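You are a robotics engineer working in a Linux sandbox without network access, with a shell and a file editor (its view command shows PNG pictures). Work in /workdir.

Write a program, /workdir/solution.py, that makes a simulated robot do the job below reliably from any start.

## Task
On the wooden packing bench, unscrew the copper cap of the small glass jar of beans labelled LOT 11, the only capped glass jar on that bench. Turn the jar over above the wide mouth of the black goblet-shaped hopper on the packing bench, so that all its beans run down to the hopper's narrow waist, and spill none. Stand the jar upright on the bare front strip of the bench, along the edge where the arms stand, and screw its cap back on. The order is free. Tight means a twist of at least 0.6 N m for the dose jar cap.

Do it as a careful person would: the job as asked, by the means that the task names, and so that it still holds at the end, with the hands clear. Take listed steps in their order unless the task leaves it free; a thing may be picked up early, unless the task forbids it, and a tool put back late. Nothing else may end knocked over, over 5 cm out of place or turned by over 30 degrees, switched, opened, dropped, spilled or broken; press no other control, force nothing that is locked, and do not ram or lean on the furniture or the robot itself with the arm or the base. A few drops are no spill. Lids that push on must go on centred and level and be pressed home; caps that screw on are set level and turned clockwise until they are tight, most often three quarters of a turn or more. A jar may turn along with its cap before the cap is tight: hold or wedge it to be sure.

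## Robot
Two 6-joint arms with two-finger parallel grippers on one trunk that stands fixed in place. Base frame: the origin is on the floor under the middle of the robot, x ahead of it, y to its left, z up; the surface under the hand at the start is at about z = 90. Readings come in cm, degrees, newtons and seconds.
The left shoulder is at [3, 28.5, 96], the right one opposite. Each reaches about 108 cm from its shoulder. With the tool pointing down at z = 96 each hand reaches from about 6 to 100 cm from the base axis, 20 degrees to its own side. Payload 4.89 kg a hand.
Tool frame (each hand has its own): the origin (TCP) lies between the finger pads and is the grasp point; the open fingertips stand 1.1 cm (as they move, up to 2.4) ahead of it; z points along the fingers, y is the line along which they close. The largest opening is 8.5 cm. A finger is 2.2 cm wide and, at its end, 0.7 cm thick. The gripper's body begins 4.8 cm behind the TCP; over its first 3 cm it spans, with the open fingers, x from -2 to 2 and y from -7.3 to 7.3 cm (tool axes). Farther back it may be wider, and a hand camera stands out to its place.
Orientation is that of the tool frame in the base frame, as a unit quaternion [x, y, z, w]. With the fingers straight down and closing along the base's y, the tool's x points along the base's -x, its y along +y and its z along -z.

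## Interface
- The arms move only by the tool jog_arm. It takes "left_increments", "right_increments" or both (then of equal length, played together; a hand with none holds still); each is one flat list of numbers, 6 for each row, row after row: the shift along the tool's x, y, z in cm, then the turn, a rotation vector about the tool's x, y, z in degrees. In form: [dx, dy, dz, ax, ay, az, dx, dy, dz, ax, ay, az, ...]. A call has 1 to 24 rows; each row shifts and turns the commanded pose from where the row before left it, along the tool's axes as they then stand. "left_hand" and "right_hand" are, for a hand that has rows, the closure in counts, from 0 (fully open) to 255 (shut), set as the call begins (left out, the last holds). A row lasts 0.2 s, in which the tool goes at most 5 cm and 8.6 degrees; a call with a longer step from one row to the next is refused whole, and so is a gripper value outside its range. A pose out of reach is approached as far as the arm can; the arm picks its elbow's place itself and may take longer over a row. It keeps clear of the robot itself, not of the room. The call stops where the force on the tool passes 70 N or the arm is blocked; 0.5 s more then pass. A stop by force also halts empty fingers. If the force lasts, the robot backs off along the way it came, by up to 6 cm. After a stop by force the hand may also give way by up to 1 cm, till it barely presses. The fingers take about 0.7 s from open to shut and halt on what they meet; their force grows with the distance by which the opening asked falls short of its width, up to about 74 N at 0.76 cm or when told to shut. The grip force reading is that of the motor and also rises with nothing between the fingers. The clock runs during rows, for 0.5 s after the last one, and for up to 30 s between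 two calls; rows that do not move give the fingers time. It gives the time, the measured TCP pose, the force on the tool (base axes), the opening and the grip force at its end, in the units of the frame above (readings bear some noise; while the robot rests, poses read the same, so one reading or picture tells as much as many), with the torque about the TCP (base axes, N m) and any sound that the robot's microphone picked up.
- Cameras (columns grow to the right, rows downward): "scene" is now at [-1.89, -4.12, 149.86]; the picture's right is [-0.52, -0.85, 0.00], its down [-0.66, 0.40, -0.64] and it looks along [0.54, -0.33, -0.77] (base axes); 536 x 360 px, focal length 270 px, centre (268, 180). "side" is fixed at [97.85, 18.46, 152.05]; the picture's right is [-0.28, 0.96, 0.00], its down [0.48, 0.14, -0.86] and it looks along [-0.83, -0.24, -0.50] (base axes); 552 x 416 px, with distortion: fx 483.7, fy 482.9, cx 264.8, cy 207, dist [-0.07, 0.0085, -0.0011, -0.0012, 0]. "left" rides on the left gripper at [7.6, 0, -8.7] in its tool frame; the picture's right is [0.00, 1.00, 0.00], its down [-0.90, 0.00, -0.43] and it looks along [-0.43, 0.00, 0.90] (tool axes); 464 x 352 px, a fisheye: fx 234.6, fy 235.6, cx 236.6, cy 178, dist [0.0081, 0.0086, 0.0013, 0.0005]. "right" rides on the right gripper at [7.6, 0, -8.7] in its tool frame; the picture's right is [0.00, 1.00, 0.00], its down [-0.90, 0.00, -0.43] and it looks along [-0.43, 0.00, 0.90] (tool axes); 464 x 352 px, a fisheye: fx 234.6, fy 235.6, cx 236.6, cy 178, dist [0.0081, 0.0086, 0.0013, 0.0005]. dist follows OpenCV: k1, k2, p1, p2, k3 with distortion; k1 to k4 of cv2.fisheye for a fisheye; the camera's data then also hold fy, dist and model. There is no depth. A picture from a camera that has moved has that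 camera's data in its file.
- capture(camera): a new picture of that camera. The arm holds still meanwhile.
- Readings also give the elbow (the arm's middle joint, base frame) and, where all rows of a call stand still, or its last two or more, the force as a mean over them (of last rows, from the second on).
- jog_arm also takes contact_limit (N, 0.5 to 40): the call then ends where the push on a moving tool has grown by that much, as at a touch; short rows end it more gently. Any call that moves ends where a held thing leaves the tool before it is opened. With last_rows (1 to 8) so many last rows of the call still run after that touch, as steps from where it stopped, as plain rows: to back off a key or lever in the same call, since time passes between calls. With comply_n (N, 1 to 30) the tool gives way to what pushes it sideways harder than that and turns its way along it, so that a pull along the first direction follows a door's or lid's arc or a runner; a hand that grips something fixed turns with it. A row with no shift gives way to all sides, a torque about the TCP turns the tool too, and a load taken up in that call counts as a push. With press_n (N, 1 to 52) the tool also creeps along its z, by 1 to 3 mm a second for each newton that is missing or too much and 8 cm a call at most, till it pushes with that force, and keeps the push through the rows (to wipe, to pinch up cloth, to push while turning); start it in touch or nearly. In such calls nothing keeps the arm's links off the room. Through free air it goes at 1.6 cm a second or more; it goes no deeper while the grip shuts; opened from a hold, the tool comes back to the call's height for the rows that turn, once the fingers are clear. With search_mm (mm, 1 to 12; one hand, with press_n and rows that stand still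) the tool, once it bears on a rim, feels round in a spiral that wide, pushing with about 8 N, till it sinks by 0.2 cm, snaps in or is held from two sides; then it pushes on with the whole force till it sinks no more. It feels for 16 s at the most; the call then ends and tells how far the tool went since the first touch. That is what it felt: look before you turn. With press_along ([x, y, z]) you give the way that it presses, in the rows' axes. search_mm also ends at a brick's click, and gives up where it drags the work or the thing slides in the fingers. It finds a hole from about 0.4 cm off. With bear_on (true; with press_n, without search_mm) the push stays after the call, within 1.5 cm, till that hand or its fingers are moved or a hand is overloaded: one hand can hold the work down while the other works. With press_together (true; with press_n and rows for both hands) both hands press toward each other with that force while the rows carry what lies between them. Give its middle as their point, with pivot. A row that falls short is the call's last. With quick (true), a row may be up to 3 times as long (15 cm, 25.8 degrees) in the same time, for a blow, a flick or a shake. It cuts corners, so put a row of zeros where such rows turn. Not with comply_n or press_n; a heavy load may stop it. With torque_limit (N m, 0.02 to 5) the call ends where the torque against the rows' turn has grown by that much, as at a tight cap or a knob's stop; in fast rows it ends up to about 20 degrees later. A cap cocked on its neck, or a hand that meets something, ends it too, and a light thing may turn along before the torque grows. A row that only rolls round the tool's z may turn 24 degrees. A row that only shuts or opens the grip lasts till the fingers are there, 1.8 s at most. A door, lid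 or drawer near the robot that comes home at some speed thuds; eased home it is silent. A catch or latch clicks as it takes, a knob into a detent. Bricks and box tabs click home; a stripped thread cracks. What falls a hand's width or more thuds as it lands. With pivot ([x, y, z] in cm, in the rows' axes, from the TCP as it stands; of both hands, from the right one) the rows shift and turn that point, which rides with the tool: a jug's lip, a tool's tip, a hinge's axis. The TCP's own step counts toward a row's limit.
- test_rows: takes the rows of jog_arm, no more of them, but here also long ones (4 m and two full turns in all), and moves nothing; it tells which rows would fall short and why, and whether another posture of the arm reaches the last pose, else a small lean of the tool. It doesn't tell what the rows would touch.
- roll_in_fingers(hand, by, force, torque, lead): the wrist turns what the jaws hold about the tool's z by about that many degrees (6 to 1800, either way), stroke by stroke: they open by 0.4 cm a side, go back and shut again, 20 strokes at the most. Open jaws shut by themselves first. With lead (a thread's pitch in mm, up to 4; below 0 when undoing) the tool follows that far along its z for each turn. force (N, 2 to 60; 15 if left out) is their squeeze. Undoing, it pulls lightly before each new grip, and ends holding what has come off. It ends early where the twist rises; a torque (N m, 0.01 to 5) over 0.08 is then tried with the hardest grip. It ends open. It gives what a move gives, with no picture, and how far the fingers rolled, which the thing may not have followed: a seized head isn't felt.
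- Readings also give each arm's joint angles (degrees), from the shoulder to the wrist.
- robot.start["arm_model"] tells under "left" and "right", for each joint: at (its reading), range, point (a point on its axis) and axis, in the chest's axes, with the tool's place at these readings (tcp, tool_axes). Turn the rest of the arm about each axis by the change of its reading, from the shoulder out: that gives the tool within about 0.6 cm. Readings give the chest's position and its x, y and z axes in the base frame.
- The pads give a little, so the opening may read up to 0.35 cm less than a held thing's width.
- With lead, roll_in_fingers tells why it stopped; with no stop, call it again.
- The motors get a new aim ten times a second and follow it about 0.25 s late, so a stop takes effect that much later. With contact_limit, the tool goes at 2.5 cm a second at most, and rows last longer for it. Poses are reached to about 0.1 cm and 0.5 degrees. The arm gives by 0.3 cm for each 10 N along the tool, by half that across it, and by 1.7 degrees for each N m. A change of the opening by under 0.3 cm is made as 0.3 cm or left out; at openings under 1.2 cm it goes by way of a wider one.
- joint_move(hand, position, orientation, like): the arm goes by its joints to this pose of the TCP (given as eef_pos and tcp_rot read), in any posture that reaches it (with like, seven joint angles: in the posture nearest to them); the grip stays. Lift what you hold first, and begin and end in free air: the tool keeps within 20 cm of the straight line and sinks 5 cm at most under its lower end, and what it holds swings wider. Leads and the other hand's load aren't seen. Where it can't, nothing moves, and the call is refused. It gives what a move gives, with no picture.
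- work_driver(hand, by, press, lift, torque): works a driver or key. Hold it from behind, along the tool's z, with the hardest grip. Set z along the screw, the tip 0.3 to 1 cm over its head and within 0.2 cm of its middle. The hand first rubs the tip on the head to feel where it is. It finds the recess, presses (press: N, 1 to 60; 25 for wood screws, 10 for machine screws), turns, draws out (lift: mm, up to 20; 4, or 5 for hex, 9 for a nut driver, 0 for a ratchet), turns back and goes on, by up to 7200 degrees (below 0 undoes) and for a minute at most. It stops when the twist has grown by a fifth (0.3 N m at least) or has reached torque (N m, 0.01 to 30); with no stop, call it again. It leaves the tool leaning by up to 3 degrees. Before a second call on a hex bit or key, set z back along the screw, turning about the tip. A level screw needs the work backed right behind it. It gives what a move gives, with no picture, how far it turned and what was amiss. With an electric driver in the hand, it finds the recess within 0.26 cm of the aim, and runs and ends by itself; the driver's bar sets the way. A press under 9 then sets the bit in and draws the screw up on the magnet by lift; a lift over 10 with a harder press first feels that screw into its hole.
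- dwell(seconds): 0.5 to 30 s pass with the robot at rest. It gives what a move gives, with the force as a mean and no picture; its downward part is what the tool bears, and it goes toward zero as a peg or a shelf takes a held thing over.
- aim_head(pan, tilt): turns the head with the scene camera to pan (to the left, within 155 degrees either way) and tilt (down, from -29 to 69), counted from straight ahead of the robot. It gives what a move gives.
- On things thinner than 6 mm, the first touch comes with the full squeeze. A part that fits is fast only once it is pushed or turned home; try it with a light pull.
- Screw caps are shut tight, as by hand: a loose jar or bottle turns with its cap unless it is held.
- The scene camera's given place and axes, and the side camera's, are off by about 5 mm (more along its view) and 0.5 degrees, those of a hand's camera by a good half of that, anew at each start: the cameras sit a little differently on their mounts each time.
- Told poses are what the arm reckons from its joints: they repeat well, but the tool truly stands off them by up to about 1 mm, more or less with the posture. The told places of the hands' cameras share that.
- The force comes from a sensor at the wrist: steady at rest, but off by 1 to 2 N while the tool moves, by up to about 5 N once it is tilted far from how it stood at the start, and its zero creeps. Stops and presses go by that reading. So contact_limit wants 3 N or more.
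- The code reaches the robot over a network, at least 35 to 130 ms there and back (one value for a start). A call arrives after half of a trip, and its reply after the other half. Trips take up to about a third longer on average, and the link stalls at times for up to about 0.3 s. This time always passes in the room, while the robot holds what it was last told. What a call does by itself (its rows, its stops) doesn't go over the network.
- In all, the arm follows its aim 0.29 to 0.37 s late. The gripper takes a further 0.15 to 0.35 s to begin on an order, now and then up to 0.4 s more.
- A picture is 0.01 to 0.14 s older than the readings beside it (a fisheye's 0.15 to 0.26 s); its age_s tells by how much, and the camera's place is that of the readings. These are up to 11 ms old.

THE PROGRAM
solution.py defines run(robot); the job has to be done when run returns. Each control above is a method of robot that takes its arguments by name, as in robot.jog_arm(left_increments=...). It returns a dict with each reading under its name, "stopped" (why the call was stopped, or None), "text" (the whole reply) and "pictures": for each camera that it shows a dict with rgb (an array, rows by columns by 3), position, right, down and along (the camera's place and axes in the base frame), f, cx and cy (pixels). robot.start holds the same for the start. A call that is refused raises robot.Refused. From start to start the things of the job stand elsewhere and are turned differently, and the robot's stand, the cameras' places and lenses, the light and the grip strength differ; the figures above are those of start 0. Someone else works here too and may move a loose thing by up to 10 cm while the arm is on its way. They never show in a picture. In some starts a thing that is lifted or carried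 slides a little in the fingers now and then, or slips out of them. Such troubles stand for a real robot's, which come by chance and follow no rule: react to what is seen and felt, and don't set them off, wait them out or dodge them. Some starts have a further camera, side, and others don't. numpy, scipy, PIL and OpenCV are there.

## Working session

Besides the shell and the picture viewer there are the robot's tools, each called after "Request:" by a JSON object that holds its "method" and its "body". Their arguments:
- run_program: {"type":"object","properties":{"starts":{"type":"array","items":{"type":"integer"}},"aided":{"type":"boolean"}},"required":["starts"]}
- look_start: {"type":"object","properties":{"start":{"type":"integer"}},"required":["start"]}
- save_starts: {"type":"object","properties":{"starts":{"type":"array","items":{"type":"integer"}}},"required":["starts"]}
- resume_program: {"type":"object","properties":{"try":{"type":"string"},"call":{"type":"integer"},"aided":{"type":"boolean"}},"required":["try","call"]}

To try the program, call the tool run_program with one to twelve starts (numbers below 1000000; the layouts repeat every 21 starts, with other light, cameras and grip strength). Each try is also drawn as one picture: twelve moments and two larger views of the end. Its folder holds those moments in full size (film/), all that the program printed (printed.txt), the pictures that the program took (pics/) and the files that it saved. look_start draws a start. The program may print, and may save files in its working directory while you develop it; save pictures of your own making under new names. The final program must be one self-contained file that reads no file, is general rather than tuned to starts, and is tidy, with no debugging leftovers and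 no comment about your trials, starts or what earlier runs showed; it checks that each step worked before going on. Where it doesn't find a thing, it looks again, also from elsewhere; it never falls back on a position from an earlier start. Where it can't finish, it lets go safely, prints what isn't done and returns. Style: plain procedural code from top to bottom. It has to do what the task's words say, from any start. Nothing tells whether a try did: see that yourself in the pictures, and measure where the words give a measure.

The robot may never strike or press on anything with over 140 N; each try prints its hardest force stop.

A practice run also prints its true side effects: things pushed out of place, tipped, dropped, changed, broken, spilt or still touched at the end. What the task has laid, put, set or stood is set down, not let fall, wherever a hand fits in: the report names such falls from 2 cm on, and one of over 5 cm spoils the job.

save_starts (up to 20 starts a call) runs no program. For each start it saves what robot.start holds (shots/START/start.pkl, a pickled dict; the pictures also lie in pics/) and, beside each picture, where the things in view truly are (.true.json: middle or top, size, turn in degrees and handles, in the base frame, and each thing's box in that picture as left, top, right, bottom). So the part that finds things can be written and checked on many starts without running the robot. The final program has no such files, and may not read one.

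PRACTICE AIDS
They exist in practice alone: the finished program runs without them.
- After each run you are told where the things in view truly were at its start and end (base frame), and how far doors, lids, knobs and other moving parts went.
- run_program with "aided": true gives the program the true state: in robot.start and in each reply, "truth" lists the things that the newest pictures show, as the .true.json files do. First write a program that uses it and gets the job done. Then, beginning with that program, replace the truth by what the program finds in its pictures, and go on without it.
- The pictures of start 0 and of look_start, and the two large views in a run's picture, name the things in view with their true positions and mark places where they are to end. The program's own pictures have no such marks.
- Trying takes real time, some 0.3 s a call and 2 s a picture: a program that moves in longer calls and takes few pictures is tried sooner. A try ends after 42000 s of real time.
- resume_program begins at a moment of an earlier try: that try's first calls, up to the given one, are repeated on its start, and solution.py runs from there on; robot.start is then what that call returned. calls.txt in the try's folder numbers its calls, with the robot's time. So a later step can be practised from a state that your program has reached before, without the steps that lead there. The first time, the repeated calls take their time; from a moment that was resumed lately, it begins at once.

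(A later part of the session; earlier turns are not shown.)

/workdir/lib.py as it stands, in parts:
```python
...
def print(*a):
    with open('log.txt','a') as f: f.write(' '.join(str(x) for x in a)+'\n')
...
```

Request:
{"method": "run_program", "body": {"starts": [1,2,4,5,6,7,8,9,10,11], "aided": true}}

```text
start 1: the program ran to its end; ended at 149 s after 86 calls; force stops 0; side effects: none; picture: runs/008_start1/film.png
truly, at the start (base frame, cm): single dose jar middle [43.0, 10.0, 93.7], turned 90.0 degrees; spare hopper middle [43.0, -13.2, 97.5], turned -99.0 degrees; bench edge top [37.5, 5.0, 90.0], turned -90.0 degrees; dose jar cap middle [43.0, 10.0, 97.1], turned 90.0 degrees; decaf stamp middle [55.0, -25.0, 93.5], turned -90.0 degrees; index card middle [58.0, -9.0, 90.1], turned -87.0 degrees
truly, at the end (base frame, cm): single dose jar middle [38.7, 7.8, 93.7], turned 83.0 degrees; spare hopper middle [43.0, -13.2, 97.5], turned -99.0 degrees; bench edge top [37.5, 5.0, 90.0], turned -90.0 degrees; dose jar cap middle [38.7, 7.8, 97.1], turned -154.0 degrees; dosing cup middle [61.0, 15.0, 93.3], turned -90.0 degrees; index card middle [58.0, -9.0, 90.1], turned -87.0 degrees; probe thermometer middle [54.9, 34.3, 90.9], turned -100.0 degrees; caddy tin middle [69.0, 3.0, 96.0], turned -90.0 degrees; roasted bean jar middle [71.0, 25.0, 95.0], turned -90.0 degrees; index card middle [69.0, -9.0, 90.1], turned -84.0 degrees; cup of grounds middle [67.0, 38.0, 93.3], turned -90.0 degrees; decaf stamp middle [55.0, -25.0, 93.5], turned -90.0 degrees
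truly, parts that move: kitchen scale tare button slides from 0 (shut) to 2 (open) mm: -0 at the start, -0 to -0 on the way, -0 at the end

start 2: the program ran to its end; ended at 149 s after 86 calls; force stops 0; side effects: none; picture: runs/008_start2/film.png
truly, at the start (base frame, cm): single dose jar middle [48.0, 10.0, 93.7], turned 90.0 degrees; spare hopper middle [40.9, -19.3, 97.5], turned 30.0 degrees; bench edge top [42.5, 5.0, 90.0], turned -90.0 degrees; dose jar cap middle [48.0, 10.0, 97.1], turned 90.0 degrees; decaf stamp middle [60.0, -25.0, 93.5], turned -90.0 degrees; index card middle [63.0, -9.0, 90.1], turned -87.0 degrees
truly, at the end (base frame, cm): single dose jar middle [43.4, 7.9, 93.7], turned 82.0 degrees; spare hopper middle [40.9, -19.3, 97.5], turned 30.0 degrees; bench edge top [42.5, 5.0, 90.0], turned -90.0 degrees; dose jar cap middle [43.4, 7.9, 97.1], turned -154.0 degrees; dosing cup middle [66.0, 15.0, 93.3], turned -90.0 degrees; index card middle [63.0, -9.0, 90.1], turned -87.0 degrees; probe thermometer middle [59.9, 34.3, 90.9], turned -100.0 degrees; caddy tin middle [74.0, 3.0, 96.0], turned -90.0 degrees; roasted bean jar middle [76.0, 25.0, 95.0], turned -90.0 degrees; cup of grounds middle [72.0, 38.0, 93.3], turned -90.0 degrees; index card middle [74.0, -9.0, 90.1], turned -84.0 degrees
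truly, parts that move: kitchen scale tare button slides from 0 (shut) to 2 (open) mm: -0 at the start, -0 to -0 on the way, -0 at the end

start 4: the program ran to its end; ended at 144 s after 86 calls; force stops 0; side effects: none; picture: runs/008_start4/film.png
truly, at the start (base frame, cm): single dose jar middle [43.0, 10.0, 93.7], turned 90.0 degrees; spare hopper middle [43.8, -3.5, 97.5], turned 163.0 degrees; bench edge top [37.5, 5.0, 90.0], turned -90.0 degrees; dose jar cap middle [43.0, 10.0, 97.1], turned 90.0 degrees; dosing cup middle [61.0, 15.0, 93.3], turned -90.0 degrees; probe thermometer middle [54.9, 34.3, 90.9], turned -100.0 degrees; roasted bean jar middle [71.0, 25.0, 95.0], turned -90.0 degrees; cup of grounds middle [67.0, 38.0, 93.3], turned -90.0 degrees; caddy tin middle [69.0, 3.0, 96.0], turned -90.0 degrees
truly, at the end (base frame, cm): single dose jar middle [38.5, 15.5, 93.7], turned 92.0 degrees; spare hopper middle [43.8, -3.5, 97.5], turned 163.0 degrees; bench edge top [37.5, 5.0, 90.0], turned -90.0 degrees; dose jar cap middle [38.5, 15.5, 97.1], turned -146.0 degrees; dosing cup middle [61.0, 15.0, 93.3], turned -90.0 degrees; probe thermometer middle [54.9, 34.3, 90.9], turned -100.0 degrees; index card middle [58.0, -9.0, 90.1], turned -87.0 degrees; caddy tin middle [69.0, 3.0, 96.0], turned -90.0 degrees; roasted bean jar middle [71.0, 25.0, 95.0], turned -90.0 degrees; cup of grounds middle [67.0, 38.0, 93.3], turned -90.0 degrees; index card middle [69.0, -9.0, 90.1], turned -84.0 degrees; coffee pillow bag middle [45.3, 18.4, 51.1]; bench brush middle [55.0, 57.0, 90.7], turned -82.0 degrees; decaf stamp middle [55.0, -25.0, 93.5], turned -90.0 degrees

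start 5: the program ran to its end; ended at 151 s after 86 calls; force stops 0; side effects: none; picture: runs/008_start5/film.png
truly, at the start (base frame, cm): single dose jar middle [48.0, 15.0, 93.7], turned 90.0 degrees; spare hopper middle [37.0, -0.7, 97.5], turned -116.0 degrees; bench edge top [42.5, 10.0, 90.0], turned -90.0 degrees; dose jar cap middle [48.0, 15.0, 97.1], turned 90.0 degrees; decaf stamp middle [60.0, -20.0, 93.5], turned -90.0 degrees; index card middle [63.0, -4.0, 90.1], turned -87.0 degrees
truly, at the end (base frame, cm): single dose jar middle [43.3, 18.3, 93.7], turned 81.0 degrees; spare hopper middle [37.0, -0.7, 97.5], turned -116.0 degrees; bench edge top [42.5, 10.0, 90.0], turned -90.0 degrees; dose jar cap middle [43.3, 18.3, 97.1], turned -153.0 degrees; dosing cup middle [66.0, 20.0, 93.3], turned -90.0 degrees; probe thermometer middle [59.9, 39.3, 90.9], turned -100.0 degrees; index card middle [63.0, -4.0, 90.1], turned -87.0 degrees; caddy tin middle [74.0, 8.0, 96.0], turned -90.0 degrees; roasted bean jar middle [76.0, 30.0, 95.0], turned -90.0 degrees; cup of grounds middle [72.0, 43.0, 93.3], turned -90.0 degrees; index card middle [74.0, -4.0, 90.1], turned -84.0 degrees; decaf stamp middle [60.0, -20.0, 93.5], turned -90.0 degrees; coffee pillow bag middle [50.3, 23.4, 51.1]
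truly, parts that move: kitchen scale tare button slides from 0 (shut) to 2 (open) mm: -0 at the start, -0 to -0 on the way, -0 at the end

start 6: the program ran to its end; ended at 156 s after 86 calls; force stops 0; side effects: none; picture: runs/008_start6/film.png
truly, at the start (base frame, cm): single dose jar middle [53.0, 10.0, 93.7], turned 90.0 degrees; spare hopper middle [52.8, -31.4, 97.5], turned -55.0 degrees; bench edge top [47.5, 5.0, 90.0], turned -90.0 degrees; dose jar cap middle [53.0, 10.0, 97.1], turned 90.0 degrees; decaf stamp middle [65.0, -25.0, 93.5], turned -90.0 degrees; passed stamp middle [65.0, -32.5, 93.5], turned -90.0 degrees; dosing cup middle [71.0, 15.0, 93.3], turned -90.0 degrees; index card middle [68.0, -9.0, 90.1], turned -87.0 degrees
truly, at the end (base frame, cm): single dose jar middle [48.6, 8.0, 93.7], turned 74.0 degrees; spare hopper middle [52.8, -31.4, 97.5], turned -55.0 degrees; bench edge top [47.5, 5.0, 90.0], turned -90.0 degrees; dose jar cap middle [48.6, 8.0, 97.1], turned -160.0 degrees; dosing cup middle [71.0, 15.0, 93.3], turned -90.0 degrees; index card middle [68.0, -9.0, 90.1], turned -87.0 degrees; probe thermometer middle [64.9, 34.3, 90.9], turned -100.0 degrees; caddy tin middle [79.0, 3.0, 96.0], turned -90.0 degrees; roasted bean jar middle [81.0, 25.0, 95.0], turned -90.0 degrees; cup of grounds middle [77.0, 38.0, 93.3], turned -90.0 degrees; index card middle [79.0, -9.0, 90.1], turned -84.0 degrees
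truly, parts that move: kitchen scale tare button slides from 0 (shut) to 2 (open) mm: -0 at the start, -0 to -0 on the way, -0 at the end

start 7: the program ran to its end; ended at 155 s after 86 calls; force stops 0; side effects: none; picture: runs/008_start7/film.png
truly, at the start (base frame, cm): single dose jar middle [53.0, 10.0, 93.7], turned 90.0 degrees; spare hopper middle [50.2, -24.9, 97.5], turned 101.0 degrees; bench edge top [47.5, 5.0, 90.0], turned -90.0 degrees; dose jar cap middle [53.0, 10.0, 97.1], turned 90.0 degrees
truly, at the end (base frame, cm): single dose jar middle [48.7, 7.8, 93.7], turned 81.0 degrees; spare hopper middle [50.2, -24.9, 97.5], turned 101.0 degrees; bench edge top [47.5, 5.0, 90.0], turned -90.0 degrees; dose jar cap middle [48.7, 7.8, 97.1], turned -155.0 degrees; dosing cup middle [71.0, 15.0, 93.3], turned -90.0 degrees; index card middle [68.0, -9.0, 90.1], turned -87.0 degrees; probe thermometer middle [64.9, 34.3, 90.9], turned -100.0 degrees; caddy tin middle [79.0, 3.0, 96.0], turned -90.0 degrees; roasted bean jar middle [81.0, 25.0, 95.0], turned -90.0 degrees; cup of grounds middle [77.0, 38.0, 93.3], turned -90.0 degrees; index card middle [79.0, -9.0, 90.1], turned -84.0 degrees
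truly, parts that move: kitchen scale tare button slides from 0 (shut) to 2 (open) mm: -0 at the start, -0 to -0 on the way, -0 at the end

start 8: the program ran to its end; ended at 157 s after 86 calls; force stops 0; side effects: none; picture: runs/008_start8/film.png
truly, at the start (base frame, cm): single dose jar middle [48.0, 15.0, 93.7], turned 90.0 degrees; spare hopper middle [45.8, -1.3, 97.5], turned 75.0 degrees; bench edge top [42.5, 10.0, 90.0], turned -90.0 degrees; dose jar cap middle [48.0, 15.0, 97.1], turned 90.0 degrees; decaf stamp middle [60.0, -20.0, 93.5], turned -90.0 degrees; passed stamp middle [60.0, -27.5, 93.5], turned -90.0 degrees; index card middle [63.0, -4.0, 90.1], turned -87.0 degrees
truly, at the end (base frame, cm): single dose jar middle [43.4, 17.5, 93.7], turned 79.0 degrees; spare hopper middle [45.8, -1.3, 97.5], turned 75.0 degrees; bench edge top [42.5, 10.0, 90.0], turned -90.0 degrees; dose jar cap middle [43.4, 17.5, 97.1], turned -153.0 degrees; dosing cup middle [66.0, 20.0, 93.3], turned -90.0 degrees; index card middle [63.0, -4.0, 90.1], turned -87.0 degrees; probe thermometer middle [59.9, 39.3, 90.9], turned -100.0 degrees; caddy tin middle [74.0, 8.0, 96.0], turned -90.0 degrees; roasted bean jar middle [76.0, 30.0, 95.0], turned -90.0 degrees; cup of grounds middle [72.0, 43.0, 93.3], turned -90.0 degrees; index card middle [74.0, -4.0, 90.1], turned -84.0 degrees; decaf stamp middle [60.0, -20.0, 93.5], turned -90.0 degrees; coffee pillow bag middle [50.3, 23.4, 51.1]
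truly, parts that move: kitchen scale tare button slides from 0 (shut) to 2 (open) mm: -0 at the start, -0 to -0 on the way, -0 at the end

start 9: the program ran to its end; ended at 152 s after 86 calls; force stops 0; side effects: none; picture: runs/008_start9/film.png
truly, at the start (base frame, cm): single dose jar middle [48.0, 10.0, 93.7], turned 90.0 degrees; spare hopper middle [37.3, -8.9, 97.5], turned 137.0 degrees; bench edge top [42.5, 5.0, 90.0], turned -90.0 degrees; dose jar cap middle [48.0, 10.0, 97.1], turned 90.0 degrees; probe thermometer middle [59.9, 34.3, 90.9], turned -100.0 degrees; dosing cup middle [66.0, 15.0, 93.3], turned -90.0 degrees; cup of grounds middle [72.0, 38.0, 93.3], turned -90.0 degrees; roasted bean jar middle [76.0, 25.0, 95.0], turned -90.0 degrees
truly, at the end (base frame, cm): single dose jar middle [43.4, 10.0, 93.7], turned 85.0 degrees; spare hopper middle [37.3, -8.9, 97.5], turned 137.0 degrees; bench edge top [42.5, 5.0, 90.0], turned -90.0 degrees; dose jar cap middle [43.4, 10.0, 97.1], turned -152.0 degrees; dosing cup middle [66.0, 15.0, 93.3], turned -90.0 degrees; probe thermometer middle [59.9, 34.3, 90.9], turned -100.0 degrees; index card middle [63.0, -9.0, 90.1], turned -87.0 degrees; caddy tin middle [74.0, 3.0, 96.0], turned -90.0 degrees; roasted bean jar middle [76.0, 25.0, 95.0], turned -90.0 degrees; cup of grounds middle [72.0, 38.0, 93.3], turned -90.0 degrees; index card middle [74.0, -9.0, 90.1], turned -84.0 degrees
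truly, parts that move: kitchen scale tare button slides from 0 (shut) to 2 (open) mm: -0 at the start, -0 to -0 on the way, -0 at the end

start 10: the program ran to its end; ended at 153 s after 86 calls; force stops 0; side effects: none; picture: runs/008_start10/film.png
truly, at the start (base frame, cm): single dose jar middle [48.0, 10.0, 93.7], turned 90.0 degrees; spare hopper middle [49.6, -24.0, 97.5], turned -176.0 degrees; bench edge top [42.5, 5.0, 90.0], turned -90.0 degrees; dose jar cap middle [48.0, 10.0, 97.1], turned 90.0 degrees
truly, at the end (base frame, cm): single dose jar middle [43.4, 7.9, 93.7], turned 83.0 degrees; spare hopper middle [49.6, -24.0, 97.5], turned -176.0 degrees; bench edge top [42.5, 5.0, 90.0], turned -90.0 degrees; dose jar cap middle [43.4, 7.9, 97.1], turned -155.0 degrees; dosing cup middle [66.0, 15.0, 93.3], turned -90.0 degrees; index card middle [63.0, -9.0, 90.1], turned -87.0 degrees; probe thermometer middle [59.9, 34.3, 90.9], turned -100.0 degrees; caddy tin middle [74.0, 3.0, 96.0], turned -90.0 degrees; roasted bean jar middle [76.0, 25.0, 95.0], turned -90.0 degrees; cup of grounds middle [72.0, 38.0, 93.3], turned -90.0 degrees; index card middle [74.0, -9.0, 90.1], turned -84.0 degrees
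truly, parts that move: kitchen scale tare button slides from 0 (shut) to 2 (open) mm: -0 at the start, -0 to -0 on the way, -0 at the end

start 11: the program ran to its end; ended at 161 s after 90 calls; force stops 0; side effects: none; picture: runs/008_start11/film.png
truly, at the start (base frame, cm): single dose jar middle [48.0, 5.0, 93.7], turned 90.0 degrees; spare hopper middle [39.0, -13.1, 97.5], turned 100.0 degrees; bench edge top [42.5, 0.0, 90.0], turned -90.0 degrees; dose jar cap middle [48.0, 5.0, 97.1], turned 90.0 degrees; decaf stamp middle [60.0, -30.0, 93.5], turned -90.0 degrees; passed stamp middle [60.0, -37.5, 93.5], turned -90.0 degrees; index card middle [63.0, -14.0, 90.1], turned -87.0 degrees; dosing cup middle [66.0, 10.0, 93.3], turned -90.0 degrees
truly, at the end (base frame, cm): single dose jar middle [43.3, 8.1, 93.7], turned 88.0 degrees; spare hopper middle [39.0, -13.1, 97.5], turned 100.0 degrees; bench edge top [42.5, 0.0, 90.0], turned -90.0 degrees; dose jar cap middle [43.3, 8.1, 97.1], turned 115.0 degrees; dosing cup middle [66.0, 10.0, 93.3], turned -90.0 degrees; probe thermometer middle [59.9, 29.3, 90.9], turned -100.0 degrees; index card middle [63.0, -14.0, 90.1], turned -87.0 degrees; caddy tin middle [74.0, -2.0, 96.0], turned -90.0 degrees; roasted bean jar middle [76.0, 20.0, 95.0], turned -90.0 degrees; cup of grounds middle [72.0, 33.0, 93.3], turned -90.0 degrees; bench brush middle [60.0, 52.0, 90.7], turned -82.0 degrees
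truly, parts that move: kitchen scale tare button slides from 0 (shut) to 2 (open) mm: -0 at the start, -0 to -0 on the way, -0 at the end
```

```bash
cd /workdir; cat > slides.py <<'E'
import sys,re,glob,numpy as np
for f in sorted(glob.glob(sys.argv[1]+'*/log.txt')):
    prev={}; out=[]; last=''
    for l in open(f):
        if l.startswith('STOP') and 'as was asked' not in l and 'torque grew' not in l: out.append('  '+l[:150].strip())
        if '| jar' not in l: continue
        parts=l.split('|')
        for i,n in ((1,'jar'),(2,'cap')):
            m=re.search(r'rel \[(.*?)\]',parts[i])
            v=np.array([float(x) for x in m.group(1).split()]) if m else None
            if n in prev and prev[n] is not None and (v is None or np.linalg.norm(v-prev[n])>0.25) and not l.startswith(('end','survey')): out.append('  %s: %s <- %s (%s)'%(parts[0],parts[i],prev[n],last))
            prev[n]=v
        if 'h' in prev and prev['h']!=parts[3]: out.append('  hopper moved '+parts[0]+parts[3])
        prev['h']=parts[3]; last=parts[0]
    print(f); print('\n'.join(out))
E
python3 slides.py runs/008; grep -A22 capback runs/008_start11/log.txt | cut -c1-190
```

```text
runs/008_start1/log.txt

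runs/008_start10/log.txt

runs/008_start11/log.txt
  park t72.9 :  cap [41.9, -52.0, 115.4] y44.0 t1 rel [ 0.04 -0.04  0.65] w6.16  <- [ 0.04 -0.01  1.39] (capup t67.9 )
  capback t114.7 :  cap [43.5, 8.0, 116.1] y112.0 t2 rel [-0.05 -0.03 -0.11] w6.12  <- [-0.05 -0.02  0.62] (regrip t110.0 )
  turn t135.6 :  cap [43.5, 8.2, 97.3] y-79.0 t0 rel [-0.33 -0.02  0.23] w6.16  <- [-0.02  0.02 -0.06] (turn t126.9 )
runs/008_start2/log.txt

runs/008_start4/log.txt

runs/008_start5/log.txt

runs/008_start6/log.txt

runs/008_start7/log.txt

runs/008_start8/log.txt
  back t104.0 :  jar [44.4, -3.0, 114.4] y74.0 t0 rel [0.37 0.21 0.03] w5.28  <- [ 0.23 -0.12 -0.04] (162 t98.8 )
runs/008_start9/log.txt

capback t114.7 | jar [43.5, 8.0, 93.8] y89.0 t0 rel [ 0.36 -0.01 -0.05] w5.36 | cap [43.5, 8.0, 116.1] y112.0 t2 rel [-0.05 -0.03 -0.11] w6.12 | hop [39.0, -13.1]
capnear t117.3 | jar [43.5, 8.0, 93.8] y89.0 t0 rel [ 0.36 -0.01 -0.05] w5.36 | cap [43.5, 8.1, 101.0] y112.0 t2 rel [-0.02 -0.04 -0.05] w6.12 | hop [39.0, -13.1]
capon t122.0 | jar [43.5, 8.0, 93.8] y89.0 t0 rel [ 0.36 -0.01 -0.06] w5.36 | cap [43.5, 8.0, 97.6] y112.0 t2 rel [-0.   -0.   -0.07] w6.12 | hop [39.0, -13.1]
on t 122.0 r [43.5   8.   97.53] cam 10.9 tilt 0.3 F [-0.7, 0.3, 0.1] T [-0.02, -0.04, 0.01] w 6.12 71.7
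turn t126.9 | jar [43.5, 8.0, 93.8] y89.0 t0 rel [ 0.35 -0.02 -0.04] w5.36 | cap [43.5, 8.0, 97.5] y16.0 t2 rel [-0.02  0.02 -0.06] w6.12 | hop [39.0, -13.1]
turn t 126.9 r [43.52  7.98 97.44] cam -85.1 tilt 0.5 F [-0.2, 0.2, 0.7] T [-0.04, 0.07, 0.04] w 6.12 71.7
turn t135.6 | jar [43.4, 8.2, 93.8] y89.0 t0 rel [ 0.36 -0.01 -0.17] w5.36 | cap [43.5, 8.2, 97.3] y-79.0 t0 rel [-0.33 -0.02  0.23] w6.16 | hop [39.0, -13.1]
turn t 135.6 r [43.51  7.87 97.53] cam -84.8 tilt 0.3 F [-2.6, -6.6, 7.4] T [-0.1, 0.04, 0.07] w 6.16 74.8
turn t145.2 | jar [43.4, 8.2, 93.8] y89.0 t0 rel [ 0.32 -0.01 -0.17] w5.36 | cap [43.5, 8.2, 97.2] y-174.0 t0 rel [-0.44 -0.03  0.27] w6.24 | hop [39.0, -13.1]
turn t 145.2 r [43.51  7.76 97.47] cam -84.6 tilt 0.4 F [-3.1, -8.8, 10.5] T [-0.01, 0.07, 0.07] w 6.24 74.7
STOP stopped in row 13 (right hand): the torque grew by the amount asked; the commanded pose is now the measured one
turn t154.4 | jar [43.3, 8.1, 93.8] y89.0 t0 rel [ 0.37  0.03 -0.08] w5.36 | cap [43.3, 8.2, 97.1] y116.0 t0 rel [-0.51 -0.03  0.45] w6.16 | hop [39.0, -13.1]
turn t 154.4 r [43.53  7.74 97.55] cam -59.8 tilt 0.3 F [-0.4, 0.1, 0.7] T [0.18, 0.17, -0.56] w 6.16 75.4
end t161.1 | jar [43.3, 8.1, 93.7] y88.0 t0 | cap [43.3, 8.1, 97.1] y115.0 t0 | hop [39.0, -13.1]
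```

```bash
cd /workdir; grep -E "^(jarup|over|45|100|140|162|inv|back|ret|low|down|regrip)" runs/008_start8/log.txt | cut -c1-82; grep -E "^(capoff|capup|park|jarup)" runs/008_start11/log.txt | cut -d'|' -f1,3; grep -h -A1 "torque grew" runs/008*/log.txt | grep -c turn; grep -h "^turn t " runs/008*/log.txt | awk '{print $0}' | grep -E "\-0\.[3-9][0-9]?\] w" | cut -c1-130
```

```text
down t19.9 | jar [43.5, 17.6, 93.8] y89.0 t0 rel [ 0.49  0.09 -0.12] w5.28 | cap [
regrip t24.8 | jar [43.5, 17.5, 93.8] y89.0 t0 rel [ 0.41  0.18 -0.01] w5.28 | cap
jarup t81.2 | jar [43.5, 17.5, 112.3] y89.0 t0 rel [0.33 0.16 0.01] w5.28 | cap [4
over t83.8 | jar [44.0, -3.4, 112.4] y74.0 t0 rel [0.37 0.23 0.01] w5.28 | cap [42
45 t86.3 | jar [42.3, -5.1, 111.5] y99.0 t43 rel [ 0.22  0.1  -0.01] w5.28 | cap [
100 t91.9 | jar [43.4, -6.1, 110.8] y158.0 t92 rel [0.15 0.01 0.04] w5.28 | cap [4
140 t96.3 | jar [45.4, -5.0, 111.3] y-170.0 t125 rel [ 0.23 -0.06  0.02] w5.28 | c
162 t98.8 | jar [45.8, -3.0, 115.2] y-158.0 t156 rel [ 0.23 -0.12 -0.04] w5.28 | c
inv t 98.8 l [ 45.86  -3.   115.46] head -42.5 pitch -0.1 roll -162.0 F [-1.1, -5.
back t104.0 | jar [44.4, -3.0, 114.4] y74.0 t0 rel [0.37 0.21 0.03] w5.28 | cap [4
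ret t106.3 | jar [43.6, 17.5, 113.4] y88.0 t0 rel [0.39 0.15 0.04] w5.28 | cap [42
low t108.5 | jar [43.5, 17.6, 95.7] y88.0 t0 rel [ 0.31  0.12 -0.02] w5.28 | cap [
down t111.4 | jar [43.6, 17.6, 93.8] y88.0 t0 rel [ 0.39  0.09 -0.01] w5.28 | cap 
regrip t115.9 | jar [43.6, 17.4, 93.8] y87.0 t0 rel [0.41 0.15 0.12] w5.28 | cap [
capoff t66.0 | cap [43.4, 8.0, 99.4] y114.0 t1 rel [ 0.   -0.    1.42] w6.20 
capup t67.9 | cap [43.4, 8.0, 112.6] y114.0 t1 rel [ 0.04 -0.01  1.39] w6.20 
park t72.9 | cap [41.9, -52.0, 115.4] y44.0 t1 rel [ 0.04 -0.04  0.65] w6.16 
jarup t75.7 | cap [41.9, -51.9, 115.4] y44.0 t1 rel [-0.01 -0.07  0.63] w6.16 
10
turn t 142.4 r [38.74  7.82 98.36] cam -64.0 tilt 0.4 F [-0.9, 0.3, 1.9] T [0.09, -0.14, -0.49] w 6.25 69.6
turn t 146.4 r [43.48  7.86 98.34] cam -59.7 tilt 0.3 F [1.1, 0.7, 0.6] T [-0.02, -0.03, -0.48] w 6.23 71.9
turn t 154.4 r [43.53  7.74 97.55] cam -59.8 tilt 0.3 F [-0.4, 0.1, 0.7] T [0.18, 0.17, -0.56] w 6.16 75.4
turn t 141.9 r [43.44  7.92 98.31] cam -59.2 tilt 0.3 F [0.7, 2.4, 0.0] T [0.02, 0.05, -0.61] w 6.24 69.0
turn t 138.7 r [38.52 15.57 98.39] cam -56.5 tilt 0.1 F [0.2, 2.3, 0.9] T [0.08, 0.08, -0.74] w 6.26 72.1
turn t 148.2 r [48.66  7.86 98.35] cam -56.8 tilt 0.3 F [0.6, 2.0, -0.1] T [0.14, -0.07, -0.66] w 6.19 73.9
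turn t 144.6 r [43.47 10.04 98.45] cam -57.6 tilt 0.2 F [0.3, 1.5, 0.5] T [-0.01, -0.1, -0.56] w 6.23 73.3
```

Request:
{"method": "run_program", "body": {"starts": [12,13,14,15,16,17,18,19,20,24,27,29], "aided": true}}

```text
start 12: the program ran to its end; ended at 142 s after 86 calls; force stops 0; side effects: none; picture: runs/009_start12/film.png
truly, at the start (base frame, cm): single dose jar middle [43.0, 5.0, 93.7], turned 90.0 degrees; spare hopper middle [44.0, -15.4, 97.5], turned -147.0 degrees; bench edge top [37.5, 0.0, 90.0], turned -90.0 degrees; dose jar cap middle [43.0, 5.0, 97.1], turned 90.0 degrees; dosing cup middle [61.0, 10.0, 93.3], turned -90.0 degrees
truly, at the end (base frame, cm): single dose jar middle [38.1, 8.3, 93.7], turned 101.0 degrees; spare hopper middle [44.0, -15.4, 97.5], turned -147.0 degrees; bench edge top [37.5, 0.0, 90.0], turned -90.0 degrees; dose jar cap middle [38.1, 8.3, 97.1], turned -155.0 degrees; dosing cup middle [61.0, 10.0, 93.3], turned -90.0 degrees; probe thermometer middle [54.9, 29.3, 90.9], turned -100.0 degrees; index card middle [58.0, -14.0, 90.1], turned -87.0 degrees; caddy tin middle [69.0, -2.0, 96.0], turned -90.0 degrees; roasted bean jar middle [71.0, 20.0, 95.0], turned -90.0 degrees; cup of grounds middle [67.0, 33.0, 93.3], turned -90.0 degrees; index card middle [69.0, -14.0, 90.1], turned -84.0 degrees; bench brush middle [55.0, 52.0, 90.7], turned -82.0 degrees
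truly, parts that move: kitchen scale tare button slides from 0 (shut) to 2 (open) mm: -0 at the start, -0 to -0 on the way, -0 at the end

start 13: the program ran to its end; ended at 164 s after 90 calls; force stops 0; side effects: none; picture: runs/009_start13/film.png
truly, at the start (base frame, cm): single dose jar middle [53.0, 10.0, 93.7], turned 90.0 degrees; spare hopper middle [41.2, -22.1, 97.5], turned -56.0 degrees; bench edge top [47.5, 5.0, 90.0], turned -90.0 degrees; dose jar cap middle [53.0, 10.0, 97.1], turned 90.0 degrees; decaf stamp middle [65.0, -25.0, 93.5], turned -90.0 degrees; passed stamp middle [65.0, -32.5, 93.5], turned -90.0 degrees
truly, at the end (base frame, cm): single dose jar middle [48.0, 8.3, 93.7], turned 73.0 degrees; spare hopper middle [41.2, -22.1, 97.5], turned -56.0 degrees; bench edge top [47.5, 5.0, 90.0], turned -90.0 degrees; dose jar cap middle [48.0, 8.3, 97.1], turned 94.0 degrees; dosing cup middle [71.0, 15.0, 93.3], turned -90.0 degrees; index card middle [68.0, -9.0, 90.1], turned -87.0 degrees; probe thermometer middle [64.9, 34.3, 90.9], turned -100.0 degrees; caddy tin middle [79.0, 3.0, 96.0], turned -90.0 degrees; roasted bean jar middle [81.0, 25.0, 95.0], turned -90.0 degrees; cup of grounds middle [77.0, 38.0, 93.3], turned -90.0 degrees
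truly, parts that move: kitchen scale tare button slides from 0 (shut) to 2 (open) mm: -0 at the start, -0 to -0 on the way, -0 at the end

start 14: the program ran to its end; ended at 157 s after 86 calls; force stops 0; side effects: none; picture: runs/009_start14/film.png
truly, at the start (base frame, cm): single dose jar middle [53.0, 15.0, 93.7], turned 90.0 degrees; spare hopper middle [43.5, -27.8, 97.5], turned -135.0 degrees; bench edge top [47.5, 10.0, 90.0], turned -90.0 degrees; dose jar cap middle [53.0, 15.0, 97.1], turned 90.0 degrees
truly, at the end (base frame, cm): single dose jar middle [48.4, 7.7, 93.7], turned 73.0 degrees; spare hopper middle [43.5, -27.8, 97.5], turned -135.0 degrees; bench edge top [47.5, 10.0, 90.0], turned -90.0 degrees; dose jar cap middle [48.4, 7.7, 97.1], turned -171.0 degrees; dosing cup middle [71.0, 20.0, 93.3], turned -90.0 degrees; index card middle [68.0, -4.0, 90.1], turned -87.0 degrees; caddy tin middle [79.0, 8.0, 96.0], turned -90.0 degrees; probe thermometer middle [64.9, 39.3, 90.9], turned -100.0 degrees; decaf stamp middle [65.0, -20.0, 93.5], turned -90.0 degrees; index card middle [79.0, -4.0, 90.1], turned -84.0 degrees; roasted bean jar middle [81.0, 30.0, 95.0], turned -90.0 degrees
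truly, parts that move: kitchen scale tare button slides from 0 (shut) to 2 (open) mm: -0 at the start, -0 to -0 on the way, -0 at the end

start 15: the program ran to its end; ended at 154 s after 86 calls; force stops 0; side effects: none; picture: runs/009_start15/film.png
truly, at the start (base frame, cm): single dose jar middle [48.0, 10.0, 93.7], turned 90.0 degrees; spare hopper middle [38.6, -19.2, 97.5], turned 15.0 degrees; bench edge top [42.5, 5.0, 90.0], turned -90.0 degrees; dose jar cap middle [48.0, 10.0, 97.1], turned 90.0 degrees; decaf stamp middle [60.0, -25.0, 93.5], turned -90.0 degrees; index card middle [63.0, -9.0, 90.1], turned -87.0 degrees
truly, at the end (base frame, cm): single dose jar middle [43.4, 7.8, 93.7], turned 83.0 degrees; spare hopper middle [38.6, -19.2, 97.5], turned 15.0 degrees; bench edge top [42.5, 5.0, 90.0], turned -90.0 degrees; dose jar cap middle [43.4, 7.8, 97.1], turned -155.0 degrees; dosing cup middle [66.0, 15.0, 93.3], turned -90.0 degrees; index card middle [63.0, -9.0, 90.1], turned -87.0 degrees; probe thermometer middle [59.9, 34.3, 90.9], turned -100.0 degrees; caddy tin middle [74.0, 3.0, 96.0], turned -90.0 degrees; roasted bean jar middle [76.0, 25.0, 95.0], turned -90.0 degrees; cup of grounds middle [72.0, 38.0, 93.3], turned -90.0 degrees; index card middle [74.0, -9.0, 90.1], turned -84.0 degrees
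truly, parts that move: kitchen scale tare button slides from 0 (shut) to 2 (open) mm: -0 at the start, -0 to -0 on the way, -0 at the end

start 16: the program ran to its end; ended at 153 s after 86 calls; force stops 0; side effects: none; picture: runs/009_start16/film.png
truly, at the start (base frame, cm): single dose jar middle [53.0, 5.0, 93.7], turned 90.0 degrees; spare hopper middle [55.0, -31.3, 97.5], turned 5.0 degrees; bench edge top [47.5, 0.0, 90.0], turned -90.0 degrees; dose jar cap middle [53.0, 5.0, 97.1], turned 90.0 degrees
truly, at the end (base frame, cm): single dose jar middle [48.4, 8.1, 93.7], turned 74.0 degrees; spare hopper middle [55.0, -31.3, 97.5], turned 5.0 degrees; bench edge top [47.5, 0.0, 90.0], turned -90.0 degrees; dose jar cap middle [48.4, 8.1, 97.1], turned -152.0 degrees; dosing cup middle [71.0, 10.0, 93.3], turned -90.0 degrees; probe thermometer middle [64.9, 29.3, 90.9], turned -100.0 degrees; index card middle [68.0, -14.0, 90.1], turned -87.0 degrees; caddy tin middle [79.0, -2.0, 96.0], turned -90.0 degrees; roasted bean jar middle [81.0, 20.0, 95.0], turned -90.0 degrees; cup of grounds middle [77.0, 33.0, 93.3], turned -90.0 degrees; bench brush middle [65.0, 52.0, 90.7], turned -82.0 degrees
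truly, parts that move: kitchen scale tare button slides from 0 (shut) to 2 (open) mm: -0 at the start, -0 to -0 on the way, -0 at the end

start 17: the program ran to its end; ended at 181 s after 100 calls; force stops 3, the hardest at 104 N; side effects: none; picture: runs/009_start17/film.png
truly, at the start (base frame, cm): single dose jar middle [48.0, 5.0, 93.7], turned 90.0 degrees; spare hopper middle [44.5, -9.5, 97.5], turned -53.0 degrees; bench edge top [42.5, 0.0, 90.0], turned -90.0 degrees; dose jar cap middle [48.0, 5.0, 97.1], turned 90.0 degrees; dosing cup middle [66.0, 10.0, 93.3], turned -90.0 degrees
truly, at the end (base frame, cm): 
truly, parts that move: kitchen scale tare button slides from 0 (shut) to 2 (open) mm: -0 at the start, -0 to -0 on the way, -0 at the end

start 18: the program ran to its end; ended at 150 s after 86 calls; force stops 0; side effects: none; picture: runs/009_start18/film.png
truly, at the start (base frame, cm): single dose jar middle [53.0, 5.0, 93.7], turned 90.0 degrees; spare hopper middle [43.6, -13.6, 97.5], turned -94.0 degrees; bench edge top [47.5, 0.0, 90.0], turned -90.0 degrees; dose jar cap middle [53.0, 5.0, 97.1], turned 90.0 degrees
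truly, at the end (base frame, cm): single dose jar middle [48.3, 8.1, 93.7], turned 74.0 degrees; spare hopper middle [43.6, -13.6, 97.5], turned -94.0 degrees; bench edge top [47.5, 0.0, 90.0], turned -90.0 degrees; dose jar cap middle [48.3, 8.1, 97.1], turned -150.0 degrees; dosing cup middle [71.0, 10.0, 93.3], turned -90.0 degrees; probe thermometer middle [64.9, 29.3, 90.9], turned -100.0 degrees; index card middle [68.0, -14.0, 90.1], turned -87.0 degrees; caddy tin middle [79.0, -2.0, 96.0], turned -90.0 degrees; roasted bean jar middle [81.0, 20.0, 95.0], turned -90.0 degrees; cup of grounds middle [77.0, 33.0, 93.3], turned -90.0 degrees; bench brush middle [65.0, 52.0, 90.7], turned -82.0 degrees
truly, parts that move: kitchen scale tare button slides from 0 (shut) to 2 (open) mm: -0 at the start, -0 to -0 on the way, -0 at the end

start 19: the program ran to its end; ended at 154 s after 86 calls; force stops 0; side effects: none; picture: runs/009_start19/film.png
truly, at the start (base frame, cm): single dose jar middle [53.0, 15.0, 93.7], turned 90.0 degrees; spare hopper middle [44.3, -6.9, 97.5], turned 48.0 degrees; bench edge top [47.5, 10.0, 90.0], turned -90.0 degrees; dose jar cap middle [53.0, 15.0, 97.1], turned 90.0 degrees; decaf stamp middle [65.0, -20.0, 93.5], turned -90.0 degrees
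truly, at the end (base frame, cm): single dose jar middle [48.6, 12.1, 93.7], turned 78.0 degrees; spare hopper middle [44.3, -6.9, 97.5], turned 48.0 degrees; bench edge top [47.5, 10.0, 90.0], turned -90.0 degrees; dose jar cap middle [48.6, 12.1, 97.1], turned -156.0 degrees; dosing cup middle [71.0, 20.0, 93.3], turned -90.0 degrees; index card middle [68.0, -4.0, 90.1], turned -87.0 degrees; probe thermometer middle [64.9, 39.3, 90.9], turned -100.0 degrees; caddy tin middle [79.0, 8.0, 96.0], turned -90.0 degrees; roasted bean jar middle [81.0, 30.0, 95.0], turned -90.0 degrees; index card middle [79.0, -4.0, 90.1], turned -84.0 degrees; decaf stamp middle [65.0, -20.0, 93.5], turned -90.0 degrees
truly, parts that move: kitchen scale tare button slides from 0 (shut) to 2 (open) mm: -0 at the start, -0 to -0 on the way, -0 at the end

start 20: the program ran to its end; ended at 150 s after 86 calls; force stops 0; side effects: none; picture: runs/009_start20/film.png
truly, at the start (base frame, cm): single dose jar middle [48.0, 10.0, 93.7], turned 90.0 degrees; spare hopper middle [43.3, -6.6, 97.5], turned 156.0 degrees; bench edge top [42.5, 5.0, 90.0], turned -90.0 degrees; dose jar cap middle [48.0, 10.0, 97.1], turned 90.0 degrees; dosing cup middle [66.0, 15.0, 93.3], turned -90.0 degrees; probe thermometer middle [59.9, 34.3, 90.9], turned -100.0 degrees; decaf stamp middle [60.0, -25.0, 93.5], turned -90.0 degrees; index card middle [63.0, -9.0, 90.1], turned -87.0 degrees
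truly, at the end (base frame, cm): single dose jar middle [43.5, 12.4, 93.7], turned 87.0 degrees; spare hopper middle [43.3, -6.6, 97.5], turned 156.0 degrees; bench edge top [42.5, 5.0, 90.0], turned -90.0 degrees; dose jar cap middle [43.5, 12.4, 97.1], turned -149.0 degrees; dosing cup middle [66.0, 15.0, 93.3], turned -90.0 degrees; probe thermometer middle [59.9, 34.3, 90.9], turned -100.0 degrees; index card middle [63.0, -9.0, 90.1], turned -87.0 degrees; caddy tin middle [74.0, 3.0, 96.0], turned -90.0 degrees; roasted bean jar middle [76.0, 25.0, 95.0], turned -90.0 degrees; cup of grounds middle [72.0, 38.0, 93.3], turned -90.0 degrees; index card middle [74.0, -9.0, 90.1], turned -84.0 degrees
truly, parts that move: kitchen scale tare button slides from 0 (shut) to 2 (open) mm: -0 at the start, -0 to -0 on the way, -0 at the end

start 24: the program ran to its end; ended at 153 s after 86 calls; force stops 0; side effects: none; picture: runs/009_start24/film.png
truly, at the start (base frame, cm): single dose jar middle [48.0, 10.0, 93.7], turned 90.0 degrees; spare hopper middle [47.4, -29.0, 97.5], turned -94.0 degrees; bench edge top [42.5, 5.0, 90.0], turned -90.0 degrees; dose jar cap middle [48.0, 10.0, 97.1], turned 90.0 degrees; dosing cup middle [66.0, 15.0, 93.3], turned -90.0 degrees; probe thermometer middle [59.9, 34.3, 90.9], turned -100.0 degrees
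truly, at the end (base frame, cm): single dose jar middle [43.6, 8.0, 93.7], turned 83.0 degrees; spare hopper middle [47.4, -29.0, 97.5], turned -94.0 degrees; bench edge top [42.5, 5.0, 90.0], turned -90.0 degrees; dose jar cap middle [43.6, 8.0, 97.1], turned -154.0 degrees; dosing cup middle [66.0, 15.0, 93.3], turned -90.0 degrees; index card middle [63.0, -9.0, 90.1], turned -87.0 degrees; probe thermometer middle [59.9, 34.3, 90.9], turned -100.0 degrees; caddy tin middle [74.0, 3.0, 96.0], turned -90.0 degrees; roasted bean jar middle [76.0, 25.0, 95.0], turned -90.0 degrees; cup of grounds middle [72.0, 38.0, 93.3], turned -90.0 degrees; index card middle [74.0, -9.0, 90.1], turned -84.0 degrees
truly, parts that move: kitchen scale tare button slides from 0 (shut) to 2 (open) mm: -0 at the start, -0 to -0 on the way, -0 at the end

start 27: the program ran to its end; ended at 148 s after 86 calls; force stops 0; side effects: none; picture: runs/009_start27/film.png
truly, at the start (base frame, cm): single dose jar middle [53.0, 10.0, 93.7], turned 90.0 degrees; spare hopper middle [52.8, -31.4, 97.5], turned -55.0 degrees; bench edge top [47.5, 5.0, 90.0], turned -90.0 degrees; dose jar cap middle [53.0, 10.0, 97.1], turned 90.0 degrees
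truly, at the end (base frame, cm): single dose jar middle [48.5, 7.9, 93.7], turned 83.0 degrees; spare hopper middle [52.8, -31.4, 97.5], turned -56.0 degrees; bench edge top [47.5, 5.0, 90.0], turned -90.0 degrees; dose jar cap middle [48.5, 7.9, 97.1], turned -154.0 degrees; dosing cup middle [71.0, 15.0, 93.3], turned -90.0 degrees; index card middle [68.0, -9.0, 90.1], turned -87.0 degrees; probe thermometer middle [64.9, 34.3, 90.9], turned -100.0 degrees; caddy tin middle [79.0, 3.0, 96.0], turned -90.0 degrees; roasted bean jar middle [81.0, 25.0, 95.0], turned -90.0 degrees; cup of grounds middle [77.0, 38.0, 93.3], turned -90.0 degrees; index card middle [79.0, -9.0, 90.1], turned -84.0 degrees
truly, parts that move: kitchen scale tare button slides from 0 (shut) to 2 (open) mm: -0 at the start, -0 to -0 on the way, -0 at the end

start 29: the program ran to its end; ended at 162 s after 86 calls; force stops 0; side effects: none; picture: runs/009_start29/film.png
truly, at the start (base frame, cm): single dose jar middle [48.0, 15.0, 93.7], turned 90.0 degrees; spare hopper middle [45.8, -1.3, 97.5], turned 75.0 degrees; bench edge top [42.5, 10.0, 90.0], turned -90.0 degrees; dose jar cap middle [48.0, 15.0, 97.1], turned 90.0 degrees
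truly, at the end (base frame, cm): single dose jar middle [43.4, 17.5, 93.7], turned 80.0 degrees; spare hopper middle [45.8, -1.3, 97.5], turned 75.0 degrees; bench edge top [42.5, 10.0, 90.0], turned -90.0 degrees; dose jar cap middle [43.4, 17.5, 97.1], turned -156.0 degrees; dosing cup middle [66.0, 20.0, 93.3], turned -90.0 degrees; index card middle [63.0, -4.0, 90.1], turned -87.0 degrees; probe thermometer middle [59.9, 39.3, 90.9], turned -100.0 degrees; caddy tin middle [74.0, 8.0, 96.0], turned -90.0 degrees; roasted bean jar middle [76.0, 30.0, 95.0], turned -90.0 degrees; cup of grounds middle [72.0, 43.0, 93.3], turned -90.0 degrees; index card middle [74.0, -4.0, 90.1], turned -84.0 degrees; decaf stamp middle [60.0, -20.0, 93.5], turned -90.0 degrees; coffee pillow bag middle [50.3, 23.4, 51.1]
truly, parts that move: kitchen scale tare button slides from 0 (shut) to 2 (open) mm: -0 at the start, -0 to -0 on the way, -0 at the end
```

```bash
cd /workdir; python3 slides.py runs/009 | grep -v '^$'
```

```text
runs/009_start12/log.txt
  low t98.5 :  jar [38.0, 8.3, 95.4] y102.0 t1 rel [-0.13  0.02 -0.52] w5.09  <- [ 0.14 -0.02 -0.33] (ret t96.6 )
  regrip t104.7 :  jar [38.1, 8.3, 93.8] y102.0 t0 rel [ 0.28  0.03 -0.56] w5.12  <- [-0.17  0.01 -0.59] (down t100.8 )
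runs/009_start13/log.txt
  turn t63.7 :  cap [48.4, 7.8, 97.6] y97.0 t1 rel [-0.05  0.    1.02] w6.21  <- [-0.08 -0.04  1.29] (turn t55.5 )
  park t72.6 :  cap [42.1, -52.0, 115.6] y25.0 t0 rel [-0.09 -0.    0.54] w6.16  <- [-0.08 -0.05  1.01] (capup t67.6 )
  low t103.3 :  jar [48.3, 8.2, 95.4] y75.0 t2 rel [-0.1  -0.02 -0.39] w5.12  <- [ 0.32  0.01 -0.04] (ret t101.4 )
  regrip t110.1 :  jar [48.2, 8.1, 93.8] y74.0 t0 rel [ 0.32  0.02 -0.43] w5.12  <- [-0.18 -0.02 -0.32] (down t105.6 )
  capback t114.9 :  cap [48.4, 7.9, 116.6] y93.0 t0 rel [-0.06 -0.01 -0.55] w6.11  <- [-0.07  0.04  0.5 ] (regrip t110.1 )
  capnear t117.8 :  cap [48.2, 8.3, 102.0] y93.0 t0 rel [-0.08 -0.03 -0.98] w6.11  <- [-0.06 -0.01 -0.55] (capback t114.9 )
  turn t136.8 :  cap [48.2, 8.4, 97.3] y-97.0 t1 rel [-0.67  0.    0.21] w6.21  <- [-0.05  0.03 -1.02] (turn t127.1 )
runs/009_start14/log.txt
  park t77.3 :  cap [42.0, -52.0, 115.2] y25.0 t0 rel [ 0.08 -0.11  0.91] w6.16  <- [ 0.02 -0.03  1.29] (capup t72.2 )
  back t104.3 :  jar [41.6, -29.0, 114.3] y52.0 t0 rel [ 0.25  0.23 -0.06] w5.13  <- [ 0.25 -0.14 -0.06] (162 t99.1 )
runs/009_start15/log.txt
runs/009_start16/log.txt
  capback t117.5 :  cap [48.5, 8.0, 115.1] y116.0 t0 rel [-0.01 -0.02  0.93] w6.16  <- [-0.06  0.    1.21] (regrip t112.6 )
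runs/009_start17/log.txt
  park t74.5 :  cap [41.9, -52.0, 115.0] y46.0 t0 rel [-0.05 -0.    0.95] w6.16  <- [-0.1  -0.06  1.28] (capup t69.5 )
  STOP stopped in row 8 (left hand): the held thing left the tool; the commanded pose is now the measured one
  jarup t77.0 :  jar [43.2, 9.4, 93.7] y101.0 t0  <- [ 0.38  0.1  -0.01] (park t74.5 )
  STOP stopped in row 6 (left hand): the force on the tool passed its limit at 70 N (the readings are from after the stop); the commanded pose is now th
  STOP stopped in row 2 (left hand): the force on the tool passed its limit at 104 N (the readings are from after the stop); the commanded pose is now t
  regrip t110.0 :  jar [44.4, 9.0, 93.7] y104.0 t0 rel [-4.53  0.04  1.51] w0.00  <- [-4.35  0.23  1.58] (down t104.5 )
  capback t114.8 :  cap [43.5, 9.5, 115.5] y113.0 t1 rel [-0.03 -0.01  0.57] w6.16  <- [ 0.02 -0.04  0.94] (regrip t110.0 )
  STOP stopped in row 6 (left hand): the force on the tool passed its limit at 70 N (the readings are from after the stop) (hand on the other arm); the
  capnear t116.9 :  cap [44.3, 9.0, 102.3] y114.0 t1 rel [-0.03  0.01  0.05] w6.12  <- [-0.03 -0.01  0.57] (capback t114.8 )
  STOP stopped in row 1 (right hand): the held thing left the tool; the commanded pose is now the measured one
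  turn t133.7 :  cap [44.2, 6.9, 98.7] y-1.0 t31 rel [1.93 0.56 4.51] w0.00  <- [0.02 0.05 0.04] (turn t124.2 )
  turn t143.5 :  cap [44.2, 6.9, 98.7] y-1.0 t31 rel [1.95 0.55 4.11] w0.00  <- [1.93 0.56 4.51] (turn t133.7 )
runs/009_start18/log.txt
  capback t114.6 :  cap [48.5, 8.1, 115.0] y116.0 t0 rel [ 0.02 -0.05  1.03] w6.16  <- [ 0.06 -0.    1.33] (regrip t110.5 )
  capnear t116.6 :  cap [48.4, 8.0, 100.2] y116.0 t1 rel [ 0.1  -0.04  0.75] w6.16  <- [ 0.02 -0.05  1.03] (capback t114.6 )
runs/009_start19/log.txt
runs/009_start20/log.txt
runs/009_start24/log.txt
  back t101.0 :  jar [45.8, -30.1, 114.2] y67.0 t0 rel [ 0.28 -0.09 -0.06] w5.37  <- [ 0.51  0.08 -0.04] (162 t95.8 )
runs/009_start27/log.txt
  back t98.7 :  jar [51.3, -32.5, 114.4] y67.0 t0 rel [ 0.39 -0.06 -0.13] w5.31  <- [ 0.1   0.08 -0.11] (162 t93.5 )
runs/009_start29/log.txt
```

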